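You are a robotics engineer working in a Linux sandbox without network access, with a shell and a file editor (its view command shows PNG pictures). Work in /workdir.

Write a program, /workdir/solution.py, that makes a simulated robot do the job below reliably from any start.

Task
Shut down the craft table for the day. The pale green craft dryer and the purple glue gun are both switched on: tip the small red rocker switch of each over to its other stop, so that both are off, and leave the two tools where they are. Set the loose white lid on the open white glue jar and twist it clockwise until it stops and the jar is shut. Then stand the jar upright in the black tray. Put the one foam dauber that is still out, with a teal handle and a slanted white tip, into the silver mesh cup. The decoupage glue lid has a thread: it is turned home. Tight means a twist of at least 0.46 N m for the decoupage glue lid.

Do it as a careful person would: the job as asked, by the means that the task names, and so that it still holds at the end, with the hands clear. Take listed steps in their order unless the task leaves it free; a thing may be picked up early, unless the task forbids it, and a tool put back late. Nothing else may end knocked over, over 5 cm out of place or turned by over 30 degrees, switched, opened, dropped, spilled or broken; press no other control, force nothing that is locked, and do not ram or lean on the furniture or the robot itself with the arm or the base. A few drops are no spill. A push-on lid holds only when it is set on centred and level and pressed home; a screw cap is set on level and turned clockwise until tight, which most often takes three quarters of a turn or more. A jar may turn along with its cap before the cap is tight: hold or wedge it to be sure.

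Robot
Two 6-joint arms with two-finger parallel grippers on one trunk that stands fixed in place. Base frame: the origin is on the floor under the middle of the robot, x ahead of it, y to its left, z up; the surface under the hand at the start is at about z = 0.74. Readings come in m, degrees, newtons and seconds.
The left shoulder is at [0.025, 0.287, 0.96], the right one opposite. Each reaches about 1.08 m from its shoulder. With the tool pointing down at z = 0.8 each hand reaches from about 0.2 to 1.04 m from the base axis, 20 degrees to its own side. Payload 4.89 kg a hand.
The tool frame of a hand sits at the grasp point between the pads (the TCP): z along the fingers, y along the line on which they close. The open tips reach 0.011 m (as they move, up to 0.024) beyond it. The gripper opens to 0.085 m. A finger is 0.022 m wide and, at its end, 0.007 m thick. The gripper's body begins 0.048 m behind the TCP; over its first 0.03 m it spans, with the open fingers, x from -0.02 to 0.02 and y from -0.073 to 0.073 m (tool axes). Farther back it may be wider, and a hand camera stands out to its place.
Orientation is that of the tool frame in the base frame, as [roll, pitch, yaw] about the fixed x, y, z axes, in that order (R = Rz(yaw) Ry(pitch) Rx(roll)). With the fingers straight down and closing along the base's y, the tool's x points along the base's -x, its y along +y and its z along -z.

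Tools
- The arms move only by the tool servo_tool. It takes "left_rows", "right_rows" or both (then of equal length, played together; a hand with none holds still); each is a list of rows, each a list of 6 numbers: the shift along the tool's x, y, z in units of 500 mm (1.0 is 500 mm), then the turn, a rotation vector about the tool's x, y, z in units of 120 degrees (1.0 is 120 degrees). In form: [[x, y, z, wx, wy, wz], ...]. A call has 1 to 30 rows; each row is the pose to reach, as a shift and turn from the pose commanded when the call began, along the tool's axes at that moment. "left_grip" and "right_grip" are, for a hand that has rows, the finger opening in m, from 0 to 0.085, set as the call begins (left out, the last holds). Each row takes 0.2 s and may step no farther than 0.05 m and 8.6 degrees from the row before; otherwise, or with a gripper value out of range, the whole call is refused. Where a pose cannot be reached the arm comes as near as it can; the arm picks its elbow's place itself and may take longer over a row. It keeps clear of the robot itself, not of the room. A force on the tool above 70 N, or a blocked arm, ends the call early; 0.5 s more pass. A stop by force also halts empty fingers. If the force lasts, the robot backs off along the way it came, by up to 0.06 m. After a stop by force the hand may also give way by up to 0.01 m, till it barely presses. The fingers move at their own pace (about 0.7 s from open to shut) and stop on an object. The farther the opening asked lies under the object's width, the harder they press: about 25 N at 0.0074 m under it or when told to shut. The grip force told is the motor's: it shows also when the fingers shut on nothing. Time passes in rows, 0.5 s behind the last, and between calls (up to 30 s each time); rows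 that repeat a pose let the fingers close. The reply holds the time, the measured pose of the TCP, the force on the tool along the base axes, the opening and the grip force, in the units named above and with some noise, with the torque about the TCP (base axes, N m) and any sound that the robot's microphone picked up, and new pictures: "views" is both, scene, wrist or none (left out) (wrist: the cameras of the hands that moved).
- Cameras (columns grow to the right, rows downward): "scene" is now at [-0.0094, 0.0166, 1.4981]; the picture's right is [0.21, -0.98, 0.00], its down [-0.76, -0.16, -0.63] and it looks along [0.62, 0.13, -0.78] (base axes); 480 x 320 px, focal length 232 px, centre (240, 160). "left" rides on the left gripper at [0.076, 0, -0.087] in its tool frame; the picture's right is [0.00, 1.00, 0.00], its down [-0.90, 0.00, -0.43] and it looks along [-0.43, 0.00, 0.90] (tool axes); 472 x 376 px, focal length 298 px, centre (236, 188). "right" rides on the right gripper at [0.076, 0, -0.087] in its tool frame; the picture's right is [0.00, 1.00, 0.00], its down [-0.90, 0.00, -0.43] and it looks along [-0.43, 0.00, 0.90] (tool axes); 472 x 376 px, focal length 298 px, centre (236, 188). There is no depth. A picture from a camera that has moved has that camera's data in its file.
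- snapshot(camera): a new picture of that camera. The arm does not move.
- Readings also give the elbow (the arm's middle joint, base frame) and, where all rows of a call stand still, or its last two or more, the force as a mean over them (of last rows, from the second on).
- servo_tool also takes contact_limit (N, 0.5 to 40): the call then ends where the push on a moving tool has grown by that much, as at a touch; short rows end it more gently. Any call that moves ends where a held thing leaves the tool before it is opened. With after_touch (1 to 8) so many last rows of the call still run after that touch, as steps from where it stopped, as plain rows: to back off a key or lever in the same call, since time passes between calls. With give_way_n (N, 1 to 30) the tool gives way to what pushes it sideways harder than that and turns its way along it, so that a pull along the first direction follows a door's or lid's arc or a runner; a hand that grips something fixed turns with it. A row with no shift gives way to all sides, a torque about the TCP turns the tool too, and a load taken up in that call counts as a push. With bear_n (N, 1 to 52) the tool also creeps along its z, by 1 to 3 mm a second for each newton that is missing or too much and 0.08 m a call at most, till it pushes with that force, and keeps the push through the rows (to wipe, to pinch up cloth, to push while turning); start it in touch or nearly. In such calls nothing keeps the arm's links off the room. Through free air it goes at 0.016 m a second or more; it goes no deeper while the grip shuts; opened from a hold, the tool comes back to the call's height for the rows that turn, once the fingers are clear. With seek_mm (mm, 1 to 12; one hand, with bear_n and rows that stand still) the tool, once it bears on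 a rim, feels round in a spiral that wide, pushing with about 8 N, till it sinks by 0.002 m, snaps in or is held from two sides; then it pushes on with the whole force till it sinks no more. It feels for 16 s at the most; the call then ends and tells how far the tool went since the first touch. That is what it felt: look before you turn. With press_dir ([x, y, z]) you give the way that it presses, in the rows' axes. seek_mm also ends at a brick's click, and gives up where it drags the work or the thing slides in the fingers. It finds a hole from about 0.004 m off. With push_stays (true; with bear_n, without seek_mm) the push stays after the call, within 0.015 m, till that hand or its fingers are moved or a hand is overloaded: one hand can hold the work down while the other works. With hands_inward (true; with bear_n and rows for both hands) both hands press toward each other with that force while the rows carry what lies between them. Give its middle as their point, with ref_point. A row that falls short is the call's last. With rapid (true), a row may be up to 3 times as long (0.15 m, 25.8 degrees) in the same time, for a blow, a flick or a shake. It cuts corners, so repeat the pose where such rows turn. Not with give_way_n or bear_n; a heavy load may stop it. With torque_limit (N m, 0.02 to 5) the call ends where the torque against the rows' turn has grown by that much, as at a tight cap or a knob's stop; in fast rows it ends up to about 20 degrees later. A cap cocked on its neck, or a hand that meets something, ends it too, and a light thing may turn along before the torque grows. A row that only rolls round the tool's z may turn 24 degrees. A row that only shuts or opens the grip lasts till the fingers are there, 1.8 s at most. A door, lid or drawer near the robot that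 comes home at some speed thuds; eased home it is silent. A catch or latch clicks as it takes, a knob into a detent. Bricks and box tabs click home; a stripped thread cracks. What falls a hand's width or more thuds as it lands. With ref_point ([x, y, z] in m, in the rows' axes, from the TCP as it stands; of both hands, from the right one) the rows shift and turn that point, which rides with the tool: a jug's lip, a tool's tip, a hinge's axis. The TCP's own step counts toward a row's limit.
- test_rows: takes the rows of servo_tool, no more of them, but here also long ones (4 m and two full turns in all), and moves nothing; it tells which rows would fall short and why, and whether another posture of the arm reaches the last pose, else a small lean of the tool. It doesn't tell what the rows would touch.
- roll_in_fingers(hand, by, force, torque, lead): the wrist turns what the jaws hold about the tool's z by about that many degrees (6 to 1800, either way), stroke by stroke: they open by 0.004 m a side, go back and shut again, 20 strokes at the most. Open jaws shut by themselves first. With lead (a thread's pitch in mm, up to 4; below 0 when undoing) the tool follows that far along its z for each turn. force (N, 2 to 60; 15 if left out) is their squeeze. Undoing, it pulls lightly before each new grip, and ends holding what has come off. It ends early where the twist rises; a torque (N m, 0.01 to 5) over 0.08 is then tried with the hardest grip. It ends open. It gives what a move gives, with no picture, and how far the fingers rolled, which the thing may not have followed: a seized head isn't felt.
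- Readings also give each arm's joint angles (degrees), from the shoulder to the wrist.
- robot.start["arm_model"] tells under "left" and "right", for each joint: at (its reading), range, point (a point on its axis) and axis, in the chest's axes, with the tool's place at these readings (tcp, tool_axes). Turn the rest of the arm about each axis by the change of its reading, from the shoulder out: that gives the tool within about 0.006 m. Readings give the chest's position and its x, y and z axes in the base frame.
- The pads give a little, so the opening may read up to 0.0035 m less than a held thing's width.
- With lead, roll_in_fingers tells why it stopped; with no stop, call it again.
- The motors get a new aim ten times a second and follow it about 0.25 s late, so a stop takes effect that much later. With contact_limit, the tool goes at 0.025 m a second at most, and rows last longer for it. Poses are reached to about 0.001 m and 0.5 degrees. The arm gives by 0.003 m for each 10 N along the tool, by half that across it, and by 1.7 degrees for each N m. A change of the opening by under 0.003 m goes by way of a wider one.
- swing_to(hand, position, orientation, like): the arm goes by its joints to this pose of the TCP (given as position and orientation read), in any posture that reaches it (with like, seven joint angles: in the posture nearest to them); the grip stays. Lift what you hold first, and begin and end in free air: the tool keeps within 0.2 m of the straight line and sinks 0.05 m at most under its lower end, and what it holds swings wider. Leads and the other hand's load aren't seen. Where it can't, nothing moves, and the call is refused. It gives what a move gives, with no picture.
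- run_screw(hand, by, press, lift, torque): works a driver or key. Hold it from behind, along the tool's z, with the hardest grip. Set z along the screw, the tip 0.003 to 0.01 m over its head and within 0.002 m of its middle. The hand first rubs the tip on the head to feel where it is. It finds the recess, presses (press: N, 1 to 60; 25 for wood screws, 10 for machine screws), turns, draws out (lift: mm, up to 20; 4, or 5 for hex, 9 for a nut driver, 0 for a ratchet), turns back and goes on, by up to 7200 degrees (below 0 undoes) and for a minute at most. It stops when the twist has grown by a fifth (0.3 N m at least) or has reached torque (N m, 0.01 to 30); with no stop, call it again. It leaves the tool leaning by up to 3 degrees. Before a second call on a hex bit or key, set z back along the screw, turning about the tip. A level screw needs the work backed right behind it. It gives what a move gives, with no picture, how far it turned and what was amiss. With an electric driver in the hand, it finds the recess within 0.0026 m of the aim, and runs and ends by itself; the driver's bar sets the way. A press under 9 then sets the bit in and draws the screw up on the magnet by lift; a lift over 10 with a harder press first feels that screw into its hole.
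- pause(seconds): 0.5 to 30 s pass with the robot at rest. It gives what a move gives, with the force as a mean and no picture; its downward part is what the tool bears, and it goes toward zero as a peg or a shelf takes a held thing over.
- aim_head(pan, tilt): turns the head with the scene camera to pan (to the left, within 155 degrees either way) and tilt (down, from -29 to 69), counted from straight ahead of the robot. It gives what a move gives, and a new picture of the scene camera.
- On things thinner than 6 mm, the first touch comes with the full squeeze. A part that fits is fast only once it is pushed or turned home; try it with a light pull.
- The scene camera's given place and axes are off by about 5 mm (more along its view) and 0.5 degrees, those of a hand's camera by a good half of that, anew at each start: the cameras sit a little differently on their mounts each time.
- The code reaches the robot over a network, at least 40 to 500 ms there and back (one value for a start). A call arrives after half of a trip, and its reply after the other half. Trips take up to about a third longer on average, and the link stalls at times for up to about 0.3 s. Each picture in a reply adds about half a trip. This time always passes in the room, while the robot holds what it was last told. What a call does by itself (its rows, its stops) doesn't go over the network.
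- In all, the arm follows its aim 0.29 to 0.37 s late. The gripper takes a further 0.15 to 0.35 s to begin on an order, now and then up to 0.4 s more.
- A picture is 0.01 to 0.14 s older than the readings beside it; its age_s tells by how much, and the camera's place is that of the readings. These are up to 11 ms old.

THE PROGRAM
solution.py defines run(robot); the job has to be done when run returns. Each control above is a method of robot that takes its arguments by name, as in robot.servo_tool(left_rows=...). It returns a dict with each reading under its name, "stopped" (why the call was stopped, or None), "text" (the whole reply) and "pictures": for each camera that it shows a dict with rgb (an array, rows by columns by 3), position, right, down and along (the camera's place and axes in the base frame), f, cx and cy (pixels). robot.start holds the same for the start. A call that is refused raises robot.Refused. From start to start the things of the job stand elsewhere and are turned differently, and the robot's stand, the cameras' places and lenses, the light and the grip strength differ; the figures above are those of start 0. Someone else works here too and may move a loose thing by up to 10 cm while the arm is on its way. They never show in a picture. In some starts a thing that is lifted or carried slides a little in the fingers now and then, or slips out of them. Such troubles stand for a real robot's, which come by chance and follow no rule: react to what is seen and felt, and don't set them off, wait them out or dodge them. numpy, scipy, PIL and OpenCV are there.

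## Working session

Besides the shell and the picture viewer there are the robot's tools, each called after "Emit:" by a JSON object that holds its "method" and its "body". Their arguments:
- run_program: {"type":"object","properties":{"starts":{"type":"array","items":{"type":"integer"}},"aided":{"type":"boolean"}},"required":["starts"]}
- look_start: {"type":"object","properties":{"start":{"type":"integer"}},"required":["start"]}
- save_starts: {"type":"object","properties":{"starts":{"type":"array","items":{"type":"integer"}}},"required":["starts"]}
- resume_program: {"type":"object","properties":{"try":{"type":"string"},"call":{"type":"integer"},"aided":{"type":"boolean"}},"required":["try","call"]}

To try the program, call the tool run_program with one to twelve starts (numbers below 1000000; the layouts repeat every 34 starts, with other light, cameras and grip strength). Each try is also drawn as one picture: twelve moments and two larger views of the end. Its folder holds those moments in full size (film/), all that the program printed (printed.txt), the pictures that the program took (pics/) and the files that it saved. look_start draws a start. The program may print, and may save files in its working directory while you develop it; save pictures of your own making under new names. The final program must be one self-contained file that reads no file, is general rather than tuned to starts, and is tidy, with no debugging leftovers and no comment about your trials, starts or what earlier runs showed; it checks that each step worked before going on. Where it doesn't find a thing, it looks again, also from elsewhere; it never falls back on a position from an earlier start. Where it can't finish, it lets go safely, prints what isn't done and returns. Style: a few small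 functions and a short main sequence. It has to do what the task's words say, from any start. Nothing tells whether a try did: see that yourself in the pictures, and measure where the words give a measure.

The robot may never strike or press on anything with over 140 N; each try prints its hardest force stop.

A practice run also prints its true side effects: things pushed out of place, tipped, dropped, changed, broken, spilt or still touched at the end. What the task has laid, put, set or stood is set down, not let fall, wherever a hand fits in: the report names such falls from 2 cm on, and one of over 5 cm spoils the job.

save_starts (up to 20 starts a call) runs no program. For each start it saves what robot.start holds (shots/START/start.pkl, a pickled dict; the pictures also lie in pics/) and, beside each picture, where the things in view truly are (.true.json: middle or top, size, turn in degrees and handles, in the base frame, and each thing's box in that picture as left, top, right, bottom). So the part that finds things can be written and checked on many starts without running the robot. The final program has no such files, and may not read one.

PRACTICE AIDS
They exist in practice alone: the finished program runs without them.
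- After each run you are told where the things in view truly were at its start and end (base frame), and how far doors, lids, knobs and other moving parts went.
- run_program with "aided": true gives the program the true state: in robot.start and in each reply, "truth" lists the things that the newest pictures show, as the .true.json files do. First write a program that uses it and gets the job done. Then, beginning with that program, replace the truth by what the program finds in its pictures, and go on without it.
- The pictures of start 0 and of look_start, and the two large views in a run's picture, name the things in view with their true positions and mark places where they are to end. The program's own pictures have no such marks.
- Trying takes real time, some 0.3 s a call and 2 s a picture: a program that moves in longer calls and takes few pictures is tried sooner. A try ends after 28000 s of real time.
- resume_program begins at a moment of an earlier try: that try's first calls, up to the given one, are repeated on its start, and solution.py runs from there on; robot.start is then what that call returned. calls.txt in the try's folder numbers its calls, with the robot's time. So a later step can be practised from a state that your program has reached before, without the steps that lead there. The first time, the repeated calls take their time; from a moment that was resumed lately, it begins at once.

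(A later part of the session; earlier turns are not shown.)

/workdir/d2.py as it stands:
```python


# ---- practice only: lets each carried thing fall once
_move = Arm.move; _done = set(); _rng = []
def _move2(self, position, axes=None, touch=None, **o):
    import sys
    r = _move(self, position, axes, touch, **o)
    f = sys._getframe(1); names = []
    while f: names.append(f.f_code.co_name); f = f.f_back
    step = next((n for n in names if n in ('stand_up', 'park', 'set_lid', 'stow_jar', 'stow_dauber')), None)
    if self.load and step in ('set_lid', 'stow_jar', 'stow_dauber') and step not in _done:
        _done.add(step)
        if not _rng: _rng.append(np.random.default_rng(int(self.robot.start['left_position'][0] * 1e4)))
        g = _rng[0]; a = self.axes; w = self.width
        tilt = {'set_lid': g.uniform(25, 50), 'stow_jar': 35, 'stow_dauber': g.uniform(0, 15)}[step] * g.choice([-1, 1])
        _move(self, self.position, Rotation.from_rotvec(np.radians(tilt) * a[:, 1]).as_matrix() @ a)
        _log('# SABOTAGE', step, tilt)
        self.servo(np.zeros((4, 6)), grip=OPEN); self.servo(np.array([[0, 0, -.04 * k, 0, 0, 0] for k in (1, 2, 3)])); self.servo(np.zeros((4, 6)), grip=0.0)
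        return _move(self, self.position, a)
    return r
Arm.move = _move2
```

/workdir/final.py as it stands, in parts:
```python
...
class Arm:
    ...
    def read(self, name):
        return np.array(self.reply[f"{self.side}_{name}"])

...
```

```bash
cd /workdir; cat p1_see.py
```

```text
"""Shuts down the craft table: both tools off, the jar shut and in the tray, the dauber in the cup."""
from collections import namedtuple

import cv2
import numpy as np
from scipy import ndimage
from scipy.spatial.distance import cdist
from scipy.spatial.transform import Rotation

# Lengths are in metres; a "height" counts from the table top.
TABLE = 0.74
LID_RADIUS, LID_TOP_RADIUS, LID_HEIGHT = 0.0252, 0.0241, 0.015
JAR_RADIUS, MOUTH_RADIUS, JAR_HEIGHT, CAPPED_HEIGHT = 0.028, 0.0208, 0.096, 0.101
CUP_RADIUS, CUP_HEIGHT = 0.0455, 0.103
DAUBER_RADIUS = 0.0155
TRAY_SIZE, TRAY_HEIGHT = (0.153, 0.099), 0.016
ROCKER_SIZE, ROCKER_SLOPE = (0.024, 0.015), 0.176

UP = np.array([0.0, 0.0, 1.0])
TURNS = np.exp(2j * np.pi * np.arange(32) / 32)


class Setback(Exception):
    """A step did not work out and has to be taken again."""


# ---------------------------------------------------------------- geometry

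def grid(*axes):
    return np.stack(np.meshgrid(*axes, indexing="ij"), -1).reshape(-1, len(axes))


def ramp(value, zero, one):
    return np.clip((value - zero) / (one - zero), 0, 1)


def above(place, height):
    return np.array([place[0], place[1], TABLE + height])


def heading(degrees):
    return np.array([np.cos(np.radians(degrees)), np.sin(np.radians(degrees)), 0.0])


def bearing(vector):
    return np.degrees(np.arctan2(vector[1], vector[0]))


def apart(a, b):
    return np.linalg.norm((a - b)[..., :2], axis=-1)


def level(xy):
    """Complex numbers as level vectors."""
    return np.stack([xy.real, xy.imag, np.zeros(xy.shape)], -1)


def tool(yaw=0.0, lean=0.0, roll=0.0):
    """Tool axes with the fingers leaning from straight down towards yaw, rolled about their length."""
    return Rotation.from_euler("ZYZ", [yaw, 180 - lean, roll], degrees=True).as_matrix()


def climb(score, start, span, steps=13, rounds=4):
    """The best of ever finer grids of trials around a start, and its score."""
    best, span = np.array(start, float), np.array(span, float)
    for _ in range(rounds):
        trials = best + grid(*[np.linspace(-s, s, steps) if s else [0] for s in span])
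        values = score(trials)
        best, span = trials[np.argmax(values)], span * 3 / (steps - 1)
    return best, values.max()


# ---------------------------------------------------------------- seeing

# How far a pixel has each colour, from its red, green and blue as shares of the white table's.
COLOURS = dict(
    mesh=lambda r, g, b: ramp(abs(r / b - 1), 0.2, 0.12) * ramp(g, 0.22, 0.3) * ramp(g, 0.88, 0.75),
    cream=lambda r, g, b: ramp(g / b, 1.02, 1.05) * ramp(r / g, 0.97, 1.0) * ramp(r / b, 1.4, 1.25) * ramp(g, 0.3, 0.4),
    warm=lambda r, g, b: ramp(r / b, 1.02, 1.05) * ramp(r / b, 1.25, 1.15) * ramp(g, 0.4, 0.5),
    blue=lambda r, g, b: ramp(b / r, 1.15, 1.35),
    teal=lambda r, g, b: ramp(b / r, 1.15, 1.35) * ramp(b / g, 1.0, 1.08) * ramp(g / r, 1.1, 1.2) * ramp(g, 0.58, 0.48),
    green=lambda r, g, b: ramp(g / r, 1.1, 1.3) * ramp(b / g, 1.05, 1.0),
    mint=lambda r, g, b: ramp(2 * g / (r + b), 1.02, 1.04) * ramp(g, 0.55, 0.7),
    purple=lambda r, g, b: ramp(b / g, 1.15, 1.3) * ramp(r / g, 1.05, 1.15) * ramp(b / r, 0.95, 1.05),
    orange=lambda r, g, b: ramp(r / g, 1.3, 1.5) * ramp(g / b, 1.4, 1.7),
    red=lambda r, g, b: ramp(r / g, 1.6, 2.2) * ramp(g / b, 1.6, 1.35),
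    rocker=lambda r, g, b: ramp(r, 0.25, 0.7) * ramp(r / g, 1.0, 1.3),
    lamp=lambda r, g, b: ramp(np.maximum(r - b, g - r), 0.05, 0.15) * ramp(g, 0.35, 0.6))


class View:
    """A hand camera's picture, balanced on the white table."""

    def __init__(self, picture):
        self.eye = np.array(picture["position"])
        self.axes = np.array([picture[key] for key in ("right", "down", "along")])
        self.focal, self.centre = picture["f"], np.array([picture["cx"], picture["cy"]]) - 0.5
        rgb = np.asarray(picture["rgb"], np.float32)
        light = rgb.sum(2)
        rgb = rgb / np.median(rgb[light >= np.percentile(light, 65)], axis=0)
        grey = rgb.mean(2)
        self.channels = r, g, b = cv2.split(cv2.GaussianBlur(rgb, (0, 0), 0.8) + 0.03)
        across, down = (np.indices(grey.shape)[::-1].T - self.centre).T / self.focal
        clear = np.float32((down < 0.12) | (abs(across) < 0.3) & (down < 0.55))
        self.maps = dict(grey=grey, soft=cv2.GaussianBlur(grey, (0, 0), 1.2), clear=clear,
                         bare=cv2.erode(clear * (g > 0.65) * (abs(r / b - 1) < 0.15), np.ones((5, 5))),
                         black=ramp(grey, 0.42, 0.3) * ramp(r / g, 1.12, 1.05))

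    def sample(self, name, points):
        """A map's or colour's values where a two-dimensional array of points appears; zero outside the picture."""
        image = self.maps[name] if name in self.maps else COLOURS[name](*self.channels)
        local = (points - self.eye) @ self.axes.T
        pixel = np.float32(self.centre + self.focal * local[..., :2] / np.maximum(local[..., 2:], 1e-3))
        return cv2.remap(image, pixel[..., 0], pixel[..., 1], cv2.INTER_LINEAR)


class Plan:
    """A view redrawn from straight above, true for whatever is at one height."""
    STEP = 0.002

    def __init__(self, view, places, height):
        self.view, self.points = view, places + height * UP

    def get(self, name, shift=0.0):
        return self.view.sample(name, self.points + shift)

    def mean(self, image, outer, inner=0.0):
        reach = np.arange(-round(outer / self.STEP), round(outer / self.STEP) + 1) * self.STEP
        distance = np.hypot(reach, reach[:, None])
        kernel = np.float32((distance <= outer) & (distance >= inner))
        return cv2.filter2D(image, -1, kernel / kernel.sum())

    def share(self, name, outer, inner=0.0):
        return self.mean(self.get(name), outer, inner)

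    def beside(self, image, offset):
        shift = np.float32([[1, 0, offset.imag / self.STEP], [0, 1, offset.real / self.STEP]])
        return cv2.warpAffine(image, shift, image.shape[::-1], flags=cv2.INTER_LINEAR | cv2.WARP_INVERSE_MAP)

    def disc(self, radius):
        """How much of a circle is lighter inside than outside, or has a faint but crisp edge."""
        grey, total = self.get("soft"), 0
        for turn in TURNS:
            core, inner, outer = (self.beside(grey, (radius + e) * turn) for e in (-0.006, -0.002, 0.002))
            crisp = ramp(abs(inner - outer) - abs(core - inner), 0.002, 0.015)
            total += np.maximum(ramp(inner - outer, 0.01, 0.06), crisp)
        return total / len(TURNS)

    def rim(self, radius):
        """How much of a circle has an edge along it."""
        dx, dy = (self.get("grey", d) - self.get("grey", -d) for d in 0.0007 * np.eye(3)[:2])
        xx, yy, xy = (ndimage.gaussian_filter(a, 0.5) for a in (dx * dx, dy * dy, dx * dy))
        cos, sin = np.array([xx - yy, 2 * xy]) / (xx + yy + 0.0004)
        along = (self.beside(np.float32(cos * (t * t).real + sin * (t * t).imag), radius * t) for t in TURNS)
        return sum(ramp(edge, 0.1, 0.7) for edge in along) / len(TURNS)


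def like_lid(plan):
    grey = plan.get("soft")
    blotches = plan.mean(abs(grey - plan.mean(grey, 0.006)), 0.02)
    bulge = plan.mean(grey, 0.01) - plan.mean(grey, 0.021, 0.017)
    flat = ramp(blotches, 0.02, 0.008) * ramp(bulge, 0.045, 0.015)
    return plan.disc(LID_TOP_RADIUS) ** 3 * flat * ramp(plan.mean(grey, 0.02), 0.7, 0.85)


def like_upturned_lid(plan):
    floor, wall = plan.share("grey", 0.01), plan.share("grey", 0.022, 0.018)
    return plan.rim(LID_RADIUS - 0.001) ** 2 * ramp(floor - wall, 0.03, 0.1) * ramp(wall, 0.4, 0.55)


def like_lying_jar(plan):
    return plan.share("warm", 0.028) * ramp(plan.share("green", 0.03), 0.01, 0.06)


def like_lying_dauber(plan):
    return plan.share("teal", 0.014) * ramp(plan.share("warm", 0.045, 0.02), 0.02, 0.08)


def like_open_jar(plan):
    hollow = plan.share("grey", 0.026, 0.022) - plan.share("grey", 0.02, 0.016)
    return plan.rim(MOUTH_RADIUS) ** 2 * ramp(plan.share("cream", 0.019), 0.2, 0.6) * ramp(hollow, -0.08, 0.0)


def like_cup(plan):
    return plan.rim(CUP_RADIUS) ** 2 * ramp(plan.share("mesh", 0.042), 0.2, 0.45)


def like_dauber(plan):
    towards = (plan.view.eye - plan.points) * [1, 1, 0]
    front = plan.get("teal", 0.012 * towards / np.linalg.norm(towards + 1e-9, axis=2, keepdims=True))
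    return plan.mean(front, 0.014) * ramp(plan.share("blue", 0.045, 0.03), 0.25, 0.08)


def like_tip(plan):
    grey = plan.get("soft")
    return plan.disc(0.015) ** 3 * ramp(plan.mean(abs(grey - plan.mean(grey, 0.004)), 0.011), 0.04, 0.015)


def like_tray(plan):
    filled = ramp(plan.share("black", 0.045), 0.6, 0.9)
    return plan.share("black", 0.08) * filled * ramp(plan.share("bare", 0.12, 0.095), 0.15, 0.35)


def like_dryer(plan):
    return plan.share("red", 0.009) * ramp(plan.share("mint", 0.035, 0.015), 0.05, 0.25)


def like_gun(plan):
    on_base = ramp(plan.share("black", 0.025, 0.012), 0.05, 0.2)
    return plan.share("red", 0.009) * on_base * ramp(plan.share("purple", 0.058), 0.005, 0.03)


# name: (how it looks, at what height, least likeness)
LOOKS = {
    "dryer": (like_dryer, 0.063, 0.2),
    "gun": (like_gun, 0.014, 0.12),
    "lid": (like_lid, LID_HEIGHT, 0.58),
    "open jar": (like_open_jar, JAR_HEIGHT, 0.42),
    "capped jar": (like_lid, CAPPED_HEIGHT, 0.55),
    "tray": (like_tray, TRAY_HEIGHT / 2, 0.3),
    "cup": (like_cup, CUP_HEIGHT, 0.35),
    "blue tub": (lambda plan: plan.share("blue", 0.032), 0.04, 0.4),
    "dauber": (like_dauber, 0.026, 0.12),
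    "upturned lid": (like_upturned_lid, LID_HEIGHT, 0.55),
    "lying jar": (like_lying_jar, JAR_RADIUS, 0.5),
    "lying dauber": (like_lying_dauber, DAUBER_RADIUS, 0.7),
}
# name: the things at whose places it is not looked for
MISTAKEN = {"cup": ["open jar"], "dauber": ["cup", "blue tub"], "upturned lid": ["open jar", "cup"],
            "lying jar": ["open jar", "capped jar"], "lying dauber": ["cup", "blue tub"]}
# The bands (colour, from, to) of a lying thing, counted from where it is held towards its foot.
LYING = {"lying jar": [("warm", -0.05, -0.022), ("green", -0.019, -0.01), ("warm", -0.007, 0.043)],
         "lying dauber": [("teal", -0.016, 0.016), ("warm", -0.05, -0.02)]}


def likeness(views, like, height, middle, reach):
    """Places on the table within reach of a middle, and how much the views agree that the thing is there."""
    span = np.arange(-reach - 0.06, reach + 0.06, Plan.STEP)
    places = above(middle, 0) + level(span[:, None] + 1j * span)
    total = count = 0
    for view in views:
        plan = Plan(view, places, height)
        seen = ramp(plan.share("clear", 0.02), 0.7, 1) * ramp(apart(places, view.eye), 0.55, 0.4)
        total, count = total + seen * ndimage.maximum_filter(like(plan).clip(0), 3) ** 1.5, count + seen
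    return places, (total / (count + 0.3)) ** (1 / 1.5) * (apart(places, middle) < reach)


def peak(places, score, least):
    """The middle of the highest peak of a score, or None if it is too low."""
    if score.max() < least:
        return None
    top = places[np.unravel_index(score.argmax(), score.shape)]
    weight = np.maximum(score - 0.8 * score.max(), 0) * (apart(places, top) < 0.04)
    return np.tensordot(weight, places, 2) / weight.sum()


def fit_outline(view, name, middle, outline, outward, slack, yaw=0.0, turn=0.0):
    """Shifts and turns an outline (complex numbers) until a map falls most steeply across it."""
    def contrast(trials):
        spin = np.exp(1j * np.radians(trials[:, 2:]))
        inner, outer = (view.sample(name, middle + level(trials[:, :2] @ [[1], [1j]] + spin * (outline + e * outward)))
                        for e in (-1, 1))
        return np.tanh((inner - outer) / 0.2).mean(1)
    (x, y, yaw), _ = climb(contrast, [0, 0, yaw], [slack, slack, turn], 25)
    return middle + [x, y, 0], yaw


def fit_circle(view, middle, radius=LID_TOP_RADIUS, light=True):
    return fit_outline(view, "grey", middle, radius * TURNS, (0.0006 if light else -0.0006) * TURNS, 0.008)[0]


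def rectangle(size):
    """Points along a rectangle's sides, and the outward direction at each."""
    outward = np.repeat([1, 1j, -1, -1j], 10)
    square = outward * (1 + 1j * np.tile(np.linspace(-0.75, 0.75, 10), 4))
    return (square.real * size[0] + 1j * square.imag * size[1]) / 2, outward


def fit_tray(view, middle):
    outline, outward = rectangle(TRAY_SIZE)
    return fit_outline(view, "black", middle, outline, 0.006 * outward, 0.03, 90, 90)


def fit_rocker(view, middle, yaw, top):
    """The middle of a rocker whose face lies a little higher and rises towards yaw."""
    along, across = grid(*[np.linspace(-1, 1, 19) * (side / 2 + 0.0025) for side in ROCKER_SIZE]).T
    face = level((along + 1j * across) * np.exp(1j * np.radians(yaw))) + np.outer(top + ROCKER_SLOPE * along, UP)
    inside = np.where((abs(along) < ROCKER_SIZE[0] / 2) & (abs(across) < ROCKER_SIZE[1] / 2), 1, -1)

    def match(shifts):
        return (view.sample("rocker", middle + shifts[:, None] + face) - 0.5) @ inside
    return middle + climb(match, np.zeros(3), [0.012, 0.012, 0])[0]


def fit_lying(views, bands, middle, radius):
    """Where a lying thing is to be held and the bearing of its foot, from the side that it shows to each view."""
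    def share(view, trials, colour, start, end):
        along, side = grid(np.linspace(start, end, 8), np.linspace(-0.9, 0.9, 5)).T[..., None]
        axis = level(np.exp(1j * np.radians(trials[:, 2:])))
        across = np.cross(axis, view.eye - middle)
        across *= radius / np.linalg.norm(across, axis=2, keepdims=True)
        surface = along * axis + side * across + np.sqrt(1 - side ** 2) * np.cross(across, axis)
        return view.sample(colour, middle + level(trials[:, :2] @ [[1], [1j]]) + surface).mean(1)

    def match(trials):
        return np.prod([sum(share(view, trials, *band) for view in views) for band in bands], axis=0)
    (x, y, yaw), _ = climb(match, [0, 0, 0], [0.03, 0.03, 180], 21, 3)
    return middle + [x, y, 0], yaw


def mount_error(views, position, axes):
    """How far a camera sits from its stated place, judged by where its own open fingertips appear."""
    view = views[-1]
    view.maps["fingers"] = np.sqrt(cv2.GaussianBlur(np.max([v.maps["grey"] for v in views], 0).clip(0, 1), (0, 0), 0.8))
    edge = np.vstack([grid([0.0083], np.linspace(0.0445, 0.0485, 8), [0.0105]),
                      grid(np.linspace(-0.007, 0.003, 8), [0.0425], [0.0105])])
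    outward = np.repeat([[0.75, 0, 0.66], [0, -1, 0]], 8, axis=0)
    edge, outward = (np.vstack([a, a * [1, -1, 1]]) for a in (edge, outward))

    def contrast(shifts, reach):
        outer, inner = (view.sample("fingers", position + (edge + e * outward - shifts[:, None]) @ axes.T)
                        for e in (reach, -reach))
        return (outer - inner).mean(1)
    rough, _ = climb(lambda shifts: contrast(shifts, 0.0012), np.zeros(3), [0.014] * 3, 23, 1)
    return climb(lambda shifts: contrast(shifts, 0.0006), rough, [0.003] * 3)[0]
```

```bash
cd /workdir; cat final.py dev.py d2.py > solution.py; python3 -c "import ast;ast.parse(open('solution.py').read())"; ls runs | tail -8
```

```text
033_start311
033_start317
033_start345
033_start90
034_start306
034_start311
034_start317
034_start320
```

Emit:
{"method": "run_program", "body": {"starts": [311,320]}}

```text
start 311: the program ran to its end; ended at 1411 s after 535 calls; force stops 0; side effects: dauber chisel on the floor; dauber chisel foam on the floor; picture: runs/035_start311/film.png
truly, at the start (base frame, m): craft dryer switch middle [0.896, -0.276, 0.801], turned to 10.0 degrees (shut -10.0, open 10.0); glue gun switch middle [0.969, -0.055, 0.753], turned to 10.0 degrees (shut -10.0, open 10.0); decoupage glue jar middle [0.554, -0.231, 0.788], turned -63.0 degrees; black drip tray top [0.361, -0.079, 0.743], turned 7.0 degrees; chisel foam dauber middle [0.502, -0.37, 0.76], turned 168.0 degrees; mesh pen cup middle [0.818, 0.189, 0.792], turned -90.0 degrees; chisel foam dauber head middle [0.505, -0.371, 0.803]; white o letter middle [0.714, -0.351, 0.743], turned -94.0 degrees; house-shaped wooden box middle [0.643, 0.161, 0.758], turned -130.0 degrees; red house plaque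 middle [0.639, 0.157, 0.749], turned -130.0 degrees; black candle holder middle [0.737, 0.17, 0.799], turned -90.0 degrees; white h letter middle [0.71, -0.291, 0.743], turned -87.0 degrees; masking tape roll middle [0.42, 0.1, 0.746], turned -90.0 degrees; decoupage glue lid middle [0.61, -0.07, 0.747], turned -90.0 degrees; round foam dauber head middle [0.802, 0.178, 0.804]; green o letter middle [0.71, -0.223, 0.743], turned -84.0 degrees
truly, at the end (base frame, m): glue gun switch middle [0.969, -0.055, 0.753], turned to -10.0 degrees (shut -10.0, open 10.0); decoupage glue jar middle [0.359, -0.081, 0.792], turned -57.0 degrees; chisel foam dauber middle [0.627, -0.512, 0.016], turned -126.0 degrees; mesh pen cup middle [0.818, 0.189, 0.792], turned -90.0 degrees; decoupage glue lid middle [0.359, -0.081, 0.836], turned -100.0 degrees
truly, parts that move: craft dryer switch turns from -10 (shut) to 10 (open) degrees: 10 at the start, -10 to 10 on the way, -10 at the end; glue gun switch turns from -10 (shut) to 10 (open) degrees: 10 at the start, -10 to 10 on the way, -10 at the end; glue gun trigger turns from 0 (shut) to 16 (open) degrees: -0 at the start, -0 to -0 on the way, -0 at the end; glue stick in the gun slides from 0 (shut) to 48 (open) mm: 0 at the start, 0 to 0 on the way, 0 at the end
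Setback: it slipped out of the fingers
Setback: it slipped out of the fingers
Setback: it slipped out of the fingers
Setback: it slipped out of the fingers
Setback: the dauber is not to be seen
Setback: the dauber is not to be seen
Setback: the dauber is not to be seen
Setback: the dauber is not to be seen
Setback: the dauber is not to be seen
Not done: put the dauber into the cup

start 320: the program ran to its end; ended at 1422 s after 566 calls; force stops 0; side effects: none; picture: runs/035_start320/film.png
truly, at the start (base frame, m): craft dryer switch middle [0.896, -0.276, 0.801], turned to 10.0 degrees (shut -10.0, open 10.0); glue gun switch middle [0.969, -0.055, 0.753], turned to 10.0 degrees (shut -10.0, open 10.0); decoupage glue jar middle [0.535, -0.09, 0.788], turned 25.0 degrees; black drip tray top [0.326, -0.17, 0.743], turned 146.0 degrees; chisel foam dauber middle [0.497, -0.378, 0.76], turned -60.0 degrees; mesh pen cup middle [0.818, 0.189, 0.792], turned -90.0 degrees; chisel foam dauber head middle [0.495, -0.375, 0.803]; house-shaped wooden box middle [0.643, 0.161, 0.758], turned -130.0 degrees; red house plaque middle [0.639, 0.157, 0.749], turned -130.0 degrees; black candle holder middle [0.738, 0.17, 0.799], turned -90.0 degrees; masking tape roll middle [0.42, 0.1, 0.746], turned -90.0 degrees; decoupage glue lid middle [0.61, -0.07, 0.747], turned -90.0 degrees; round foam dauber head middle [0.802, 0.178, 0.804]; white o letter middle [0.714, -0.351, 0.743], turned -94.0 degrees; white h letter middle [0.71, -0.291, 0.743], turned -87.0 degrees; red h letter middle [0.71, -0.035, 0.743], turned -86.0 degrees
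truly, at the end (base frame, m): decoupage glue jar middle [0.325, -0.166, 0.792], turned -146.0 degrees; black drip tray top [0.326, -0.17, 0.743], turned 146.0 degrees; chisel foam dauber middle [0.833, 0.173, 0.764], turned -123.0 degrees; mesh pen cup middle [0.818, 0.184, 0.792], turned -94.0 degrees; decoupage glue lid middle [0.325, -0.166, 0.836], turned -69.0 degrees; black drip tray middle [0.327, -0.169, 0.748], turned 146.0 degrees
truly, parts that move: craft dryer switch turns from -10 (shut) to 10 (open) degrees: 10 at the start, -10 to 10 on the way, -10 at the end; glue gun switch turns from -10 (shut) to 10 (open) degrees: 10 at the start, -10 to 10 on the way, -10 at the end; glue gun trigger turns from 0 (shut) to 16 (open) degrees: -0 at the start, -0 to -0 on the way, -0 at the end; glue stick in the gun slides from 0 (shut) to 48 (open) mm: 0 at the start, 0 to 0 on the way, 0 at the end
Setback: it slipped out of the fingers
Setback: something is in the hand's way
Setback: it slipped out of the fingers
Setback: the left arm fell short
Setback: it slipped out of the fingers
All done.
```

```bash
cd /workdir; cp final.py solution.py; grep -n "SABOTAGE\|PRINT\|left the tool" runs/035_start311/log.txt | cut -c1-220; echo; grep -n "SABOTAGE\|PRINT\|left the tool" runs/035_start320/log.txt | cut -c1-220
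```

```text
92:# SABOTAGE set_lid -29.4338836499566
97:# PRINT Setback: it slipped out of the fingers
322:# SABOTAGE stow_jar -35
327:# PRINT Setback: it slipped out of the fingers
390:# PRINT Setback: it slipped out of the fingers
391:303 r move<travel<park<clear_hands<survey [ 0.5989 -0.2332  0.8819] F [-0.1  0.8 -0.7] Tz 0.01 w 0.0001 34.6 stopped in row 3 (right hand): the held thing left the tool; the commanded pose is now the measured one
485:# SABOTAGE stow_dauber -9.316717449181118
490:# PRINT Setback: it slipped out of the fingers
537:# PRINT Setback: the dauber is not to be seen
581:# PRINT Setback: the dauber is not to be seen
626:# PRINT Setback: the dauber is not to be seen
670:# PRINT Setback: the dauber is not to be seen
713:# PRINT Setback: the dauber is not to be seen
714:# PRINT Not done: put the dauber into the cup

93:# SABOTAGE set_lid -37.16689433342461
98:# PRINT Setback: it slipped out of the fingers
158:# PRINT Setback: something is in the hand's way
378:# SABOTAGE stow_jar 35
383:# PRINT Setback: it slipped out of the fingers
538:# PRINT Setback: the left arm fell short
593:# SABOTAGE stow_dauber 14.533687455607465
598:# PRINT Setback: it slipped out of the fingers
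739:# PRINT All done.
```

View /workdir/runs/035_start311/film.png

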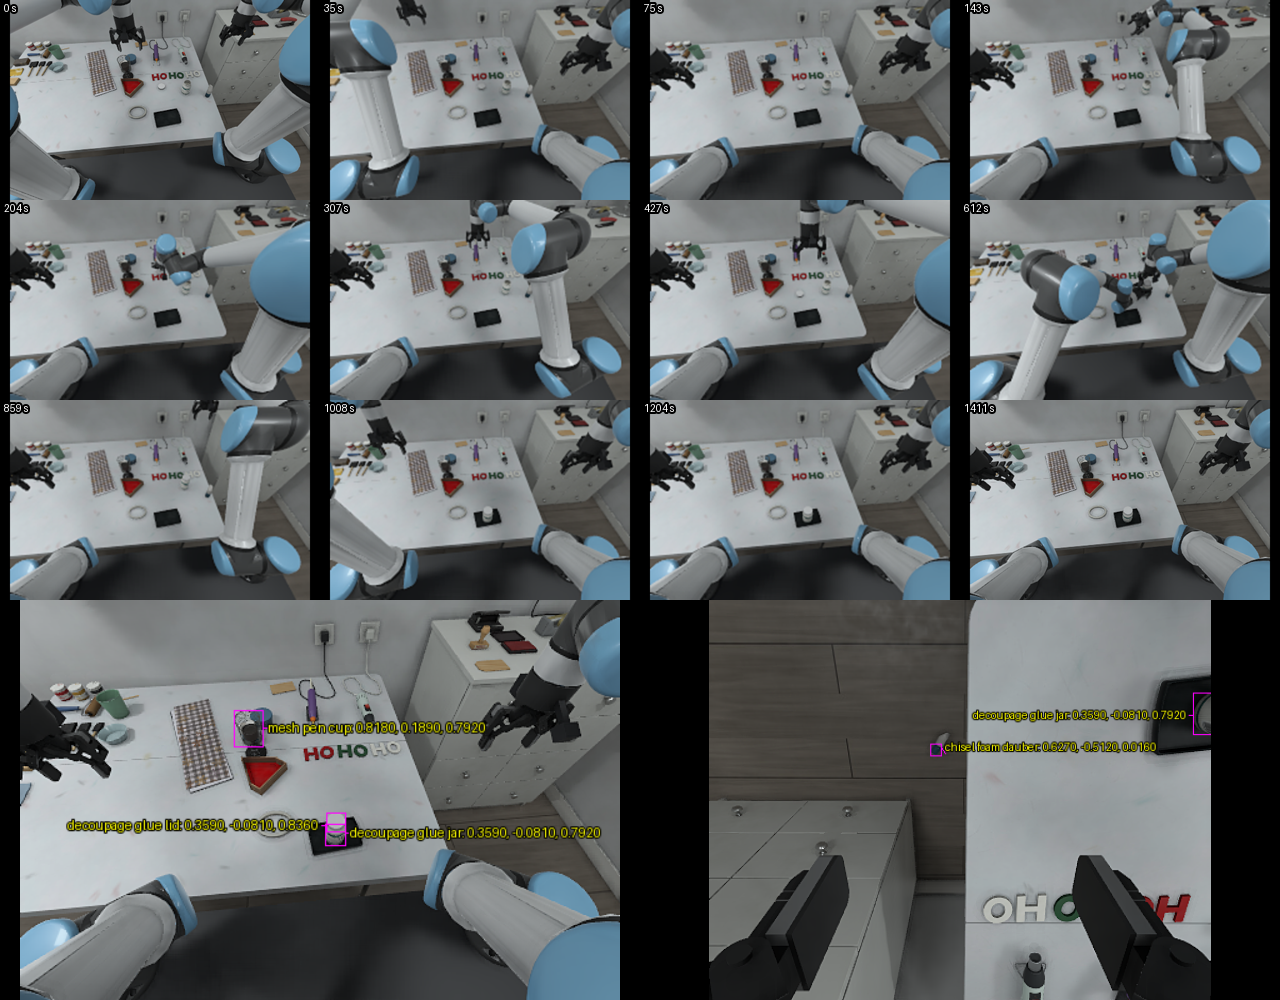

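```bash
cd /workdir; sed -n 372,400p runs/035_start311/log.txt | sed 's/  */ /g' | cut -c1-190; echo ......; sed -n 420,492p runs/035_start311/log.txt | grep -v survey | sed 's/  */ /g' | cut -c1-170
```

```text
# spot lying jar None score 0.32
# spot lying dauber None score 0.67
# choose right [ 0.3636 -0.0829 0.814 ] yaw/lean/roll 15 0 0 cpu 0.0
293 r move<travel<approach<stow_jar [ 0.3648 -0.0828 0.985 ] F [-0.2 0.1 0.6] Tz 0.0 w 0.0853 0.0 
294 r look<approach<stow_jar [ 0.3649 -0.0828 0.9851] F [ 0.5 -0.6 -0.2] Tz 0.01 w 0.0853 0.0 
# spot tray [ 0.3635 -0.0796 0.748 ] score 0.62
# fit black [ 0.3592 -0.0799 0.748 ] 96.2 moved [-4.2822 -0.2246]
# choose right [ 0.5985 -0.2322 0.814 ] yaw/lean/roll 0 0 0 cpu 0.0
295 r move<travel<approach<fetch_jar<stow_jar [ 0.6021 -0.2323 0.9726] F [ 0.3 0.9 -0.9] Tz 0.03 w 0.0853 0.1 
296 r move<travel<approach<fetch_jar<stow_jar [ 0.597 -0.2317 0.9435] F [-0.1 0.5 0.7] Tz 0.02 w 0.0853 0.1 
297 r look<approach<fetch_jar<stow_jar [ 0.5971 -0.2318 0.9437] F [0.1 0.5 0.6] Tz -0.03 w 0.0853 0.1 
# spot capped jar [ 0.5995 -0.2313 0.841 ] score 0.84
# fit grey [ 0.5989 -0.2313 0.841 ] 0.0 moved [-0.6771 -0.0469]
298 r move<settle<take<fetch_jar<stow_jar [ 0.5959 -0.2307 0.8133] F [ 0.4 -0.2 0.1] Tz 0.0 w 0.0805 0.1 
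299 r move<settle<take<fetch_jar<stow_jar [ 0.5999 -0.232 0.8134] F [ 0.7 0.6 -1.6] Tz -0.02 w 0.0805 0.0 
300 r move<settle<take<fetch_jar<stow_jar [ 0.5999 -0.2319 0.8134] F [ 0.2 0. -0.1] Tz 0.04 w 0.0805 0.1 
301 r grip<take<fetch_jar<stow_jar [ 0.5999 -0.2317 0.8135] F [-0.6 0. 0.7] Tz -0.02 w 0.0561 42.5 
302 r move<fetch_jar<stow_jar [ 0.5999 -0.2338 0.863 ] F [-1.7 0. 8.7] Tz -0.04 w 0.0001 32.5 
# PRINT Setback: it slipped out of the fingers
303 r move<travel<park<clear_hands<survey [ 0.5989 -0.2332 0.8819] F [-0.1 0.8 -0.7] Tz 0.01 w 0.0001 34.6 stopped in row 3 (right hand): the held thing left the tool; the commanded pose is 
304 r move<travel<park<clear_hands<survey [ 0.5992 -0.234 0.9685] F [0.4 0.1 0.1] Tz -0.02 w 0.0001 34.4 
305 r move<travel<park<clear_hands<survey [ 0.3613 -0.42 1.0993] F [ 0.1 -0.3 -0.8] Tz 0.0 w 0.0854 0.1 
306 l move<travel<survey [0.3491 0.2808 1.0811] F [0. 0.4 0. ] Tz -0.02 w 0.0851 0.0 
307 l look<survey [0.3492 0.2805 1.0808] F [ 0.4 -0.4 -0.1] Tz -0.01 w 0.0851 0.1 
308 l move<travel<survey [0.3993 0.1703 1.0802] F [-0.4 -0.6 0.3] Tz 0.01 w 0.0851 0.0 
309 l look<survey [0.3994 0.1701 1.0803] F [ 0.2 -0.2 -1.3] Tz -0.01 w 0.0851 0.1 
310 l move<travel<survey [0.3517 0.0594 1.0796] F [-0.2 0.3 -0.3] Tz 0.01 w 0.0851 0.1 
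311 l look<survey [0.3518 0.0593 1.0797] F [ 0.3 0.3 -0.8] Tz 0.03 w 0.0851 0.0 
312 l move<travel<survey [0.5395 0.0805 1.0799] F [ 0.3 -0.2 -0.2] Tz 0.0 w 0.0851 0.2 
......
# spot dryer [ 0.8938 -0.2763 0.803 ] 8 score 0.76
# spot gun [ 0.968 -0.055 0.754] -1 score 0.7
# spot lid None score 0.44
# spot open jar None score 0.22
# spot capped jar [ 0.5991 -0.2326 0.841 ] score 0.91
# spot tray [ 0.3525 -0.0791 0.748 ] score 0.69
# spot cup [0.818 0.1887 0.843 ] score 0.78
# spot blue tub [0.9097 0.1477 0.78 ] score 0.91
# spot dauber [ 0.5028 -0.3695 0.766 ] score 0.49
# spot upturned lid None score 0.32
# spot lying jar None score 0.34
# spot lying dauber None score 0.49
# choose right [ 0.3525 -0.0791 0.814 ] yaw/lean/roll 15 0 0 cpu 0.0
338 r move<travel<approach<stow_jar [ 0.3507 -0.0797 0.9842] F [-0.3 0.3 -0.4] Tz -0.03 w 0.0854 0.1 
339 r look<approach<stow_jar [ 0.3509 -0.0797 0.9844] F [ 0.7 -0.4 0.1] Tz 0.01 w 0.0854 0.1 
# spot tray [ 0.3635 -0.0798 0.748 ] score 0.62
# fit black [ 0.3593 -0.0794 0.748 ] 96.6 moved [-4.2529 0.3516]
# choose right [ 0.5991 -0.2326 0.814 ] yaw/lean/roll -15 0 0 cpu 0.0
340 r move<travel<approach<fetch_jar<stow_jar [ 0.5999 -0.2319 0.9685] F [0.6 0.1 0.7] Tz 0.04 w 0.0854 0.1 
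341 r move<travel<approach<fetch_jar<stow_jar [ 0.5995 -0.2327 0.9442] F [ 0.1 -0.1 -0.2] Tz -0.02 w 0.0854 0.3 
342 r look<approach<fetch_jar<stow_jar [ 0.5995 -0.2328 0.9441] F [-0.1 0.5 -1. ] Tz 0.01 w 0.0854 0.0 
# spot capped jar [ 0.5988 -0.2319 0.841 ] score 0.84
# fit grey [ 0.5987 -0.2321 0.841 ] 0.0 moved [-0.0638 -0.2383]
343 r move<settle<take<fetch_jar<stow_jar [ 0.5983 -0.2327 0.8146] F [ 0.3 -0.4 -0.4] Tz 0.04 w 0.08 0.1 
344 r grip<take<fetch_jar<stow_jar [ 0.5984 -0.2325 0.8146] F [ 0.3 0.2 -0.2] Tz 0.03 w 0.0559 42.8 
345 r move<fetch_jar<stow_jar [ 0.599 -0.2317 0.8597] F [ 0.1 -0.1 -1. ] Tz 0.03 w 0.0559 42.6 
346 r move<fetch_jar<stow_jar [ 0.5751 -0.2168 0.8587] F [-0.4 0.4 -1. ] Tz -0.01 w 0.0559 42.1 
347 r move<fetch_jar<stow_jar [ 0.551 -0.2017 0.8591] F [-0.2 -0.3 -1.7] Tz 0.0 w 0.0559 42.5 
348 r move<fetch_jar<stow_jar [ 0.5267 -0.186 0.8589] F [ 1. -0.1 -1.6] Tz 0.02 w 0.0559 42.2 
349 r move<fetch_jar<stow_jar [ 0.5029 -0.1705 0.8598] F [ 0.1 -0.5 -2. ] Tz 0.01 w 0.0559 42.9 
350 r move<fetch_jar<stow_jar [ 0.4794 -0.1553 0.8588] F [-0.3 0.2 -1. ] Tz 0.0 w 0.0559 42.4 
351 r move<fetch_jar<stow_jar [ 0.4555 -0.1393 0.8587] F [ 0.5 0.5 -2.5] Tz -0.02 w 0.0559 42.9 
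352 r move<fetch_jar<stow_jar [ 0.4313 -0.1242 0.8587] F [-0.1 -0.5 -1.7] Tz 0.02 w 0.0559 42.6 
353 r move<fetch_jar<stow_jar [ 0.4073 -0.111 0.8586] F [ 0. 1. -1.9] Tz 0.0 w 0.0559 42.8 
354 r move<fetch_jar<stow_jar [ 0.3839 -0.0951 0.8586] F [-0.1 0.4 -1.5] Tz -0.03 w 0.0559 42.2 
355 r move<fetch_jar<stow_jar [ 0.3603 -0.0792 0.8595] F [ 1. -0.9 -1.5] Tz -0.01 w 0.0559 42.4 
356 r look<stow_jar [ 0.3604 -0.0792 0.8595] F [-0.6 0. -1.8] Tz -0.03 w 0.0559 42.8 
357 r move<stow_jar [ 0.3596 -0.0797 0.8184] F [0.2 0.2 0.3] Tz -0.05 w 0.0559 42.3 stopped in row 13 (right hand): the force on the tool changed by as much as was asked;
358 r grip<stow_jar [ 0.3585 -0.0809 0.8184] F [ 0.4 -0.3 -0.5] Tz 0.03 w 0.0806 0.0 
359 r move<stow_jar [ 0.3593 -0.0769 0.9791] F [ 0.3 -0.4 -0.2] Tz -0.03 w 0.0806 0.0 
360 r look<stow_jar [ 0.3593 -0.0769 0.9789] F [-0.4 0.8 0.1] Tz 0.01 w 0.0806 0.0 
# spot capped jar [ 0.3596 -0.0805 0.841 ] score 0.76
361 r move<travel<park<stow_jar [ 0.3591 -0.077 0.9702] F [-0.9 -0.4 -0.4] Tz -0.02 w 0.0806 0.1 
362 r move<travel<park<stow_jar [ 0.3582 -0.4213 1.1011] F [-0.6 0.1 0. ] Tz -0.01 w 0.0851 0.0 
363 l move<travel<approach<look_into_cup<stow_dauber [0.8184 0.1861 0.9711] F [ 0.7 0.3 -0.1] Tz 0.02 w 0.0851 0.2 
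364 l look<approach<look_into_cup<stow_dauber [0.8185 0.1863 0.9715] F [-0.5 0.9 -0.4] Tz 0.01 w 0.0851 0.1 
# spot cup [0.8191 0.189 0.843 ] score 0.82
# choose left [0.8368 0.1763 0.8368] yaw/lean/roll 0 10 26 cpu 0.9
# choose left [ 0.5019 -0.3715 0.8328] yaw/lean/roll -45 10 26 cpu 0.0
365 l move<travel<approach<fetch_dauber<stow_dauber [ 0.4722 -0.3034 0.9689] F [ 0.3 -0.2 0.8] Tz 0.03 w 0.0851 0.0 
366 l move<travel<approach<fetch_dauber<stow_dauber [ 0.4757 -0.3091 0.8883] F [-0.6 0.3 -0.1] Tz 0.03 w 0.0851 0.1 
367 l look<approach<fetch_dauber<stow_dauber [ 0.4757 -0.3091 0.8885] F [1. 0.4 0.3] Tz 0.01 w 0.0851 0.2 
# spot dauber [ 0.5022 -0.3684 0.766 ] score 0.75
368 l move<fetch_dauber<stow_dauber [ 0.4947 -0.3639 0.8821] F [-0.5 -0.2 0.5] Tz -0.01 w 0.0851 0.0 
369 l move<settle<take<fetch_dauber<stow_dauber [ 0.5002 -0.3697 0.8337] F [ 0.3 -0.5 0. ] Tz 0.02 w 0.0603 0.0 
370 l move<settle<take<fetch_dauber<stow_dauber [ 0.5015 -0.3698 0.8325] F [ 0.2 -0.3 -0.4] Tz -0.02 w 0.0603 0.1 
371 l grip<take<fetch_dauber<stow_dauber [ 0.5019 -0.37 0.8329] F [-0.5 -0.6 0.7] Tz 0.0 w 0.0128 6.1 
372 l move<travel<stow_dauber [ 0.501 -0.3699 0.9706] F [0.2 0. 0.1] Tz 0.03 w 0.0128 6.4 
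373 l move<travel<stow_dauber [ 0.501 -0.3699 0.9707] F [ 0. -0.3 -0.4] Tz 0.0 w 0.0128 6.2 
# SABOTAGE stow_dauber -9.316717449181118
374 l travel<stow_dauber [ 0.501 -0.3699 0.9707] F [-0.6 1.4 -0.2] Tz 0.02 w 0.0854 0.0 heard: thud, thud 
375 l travel<stow_dauber [ 0.4923 -0.354 1.0262] F [-0.4 0.3 -0.4] Tz 0.01 w 0.0854 0.0 
376 l travel<stow_dauber [ 0.4924 -0.3541 1.0263] F [ 0.7 -0.4 0.3] Tz -0.01 w 0.0 33.1 
377 l move<travel<stow_dauber [ 0.4923 -0.3543 1.0267] F [ 0.2 -0.1 0.2] Tz -0.04 w 0.0 32.6 
# PRINT Setback: it slipped out of the fingers
```

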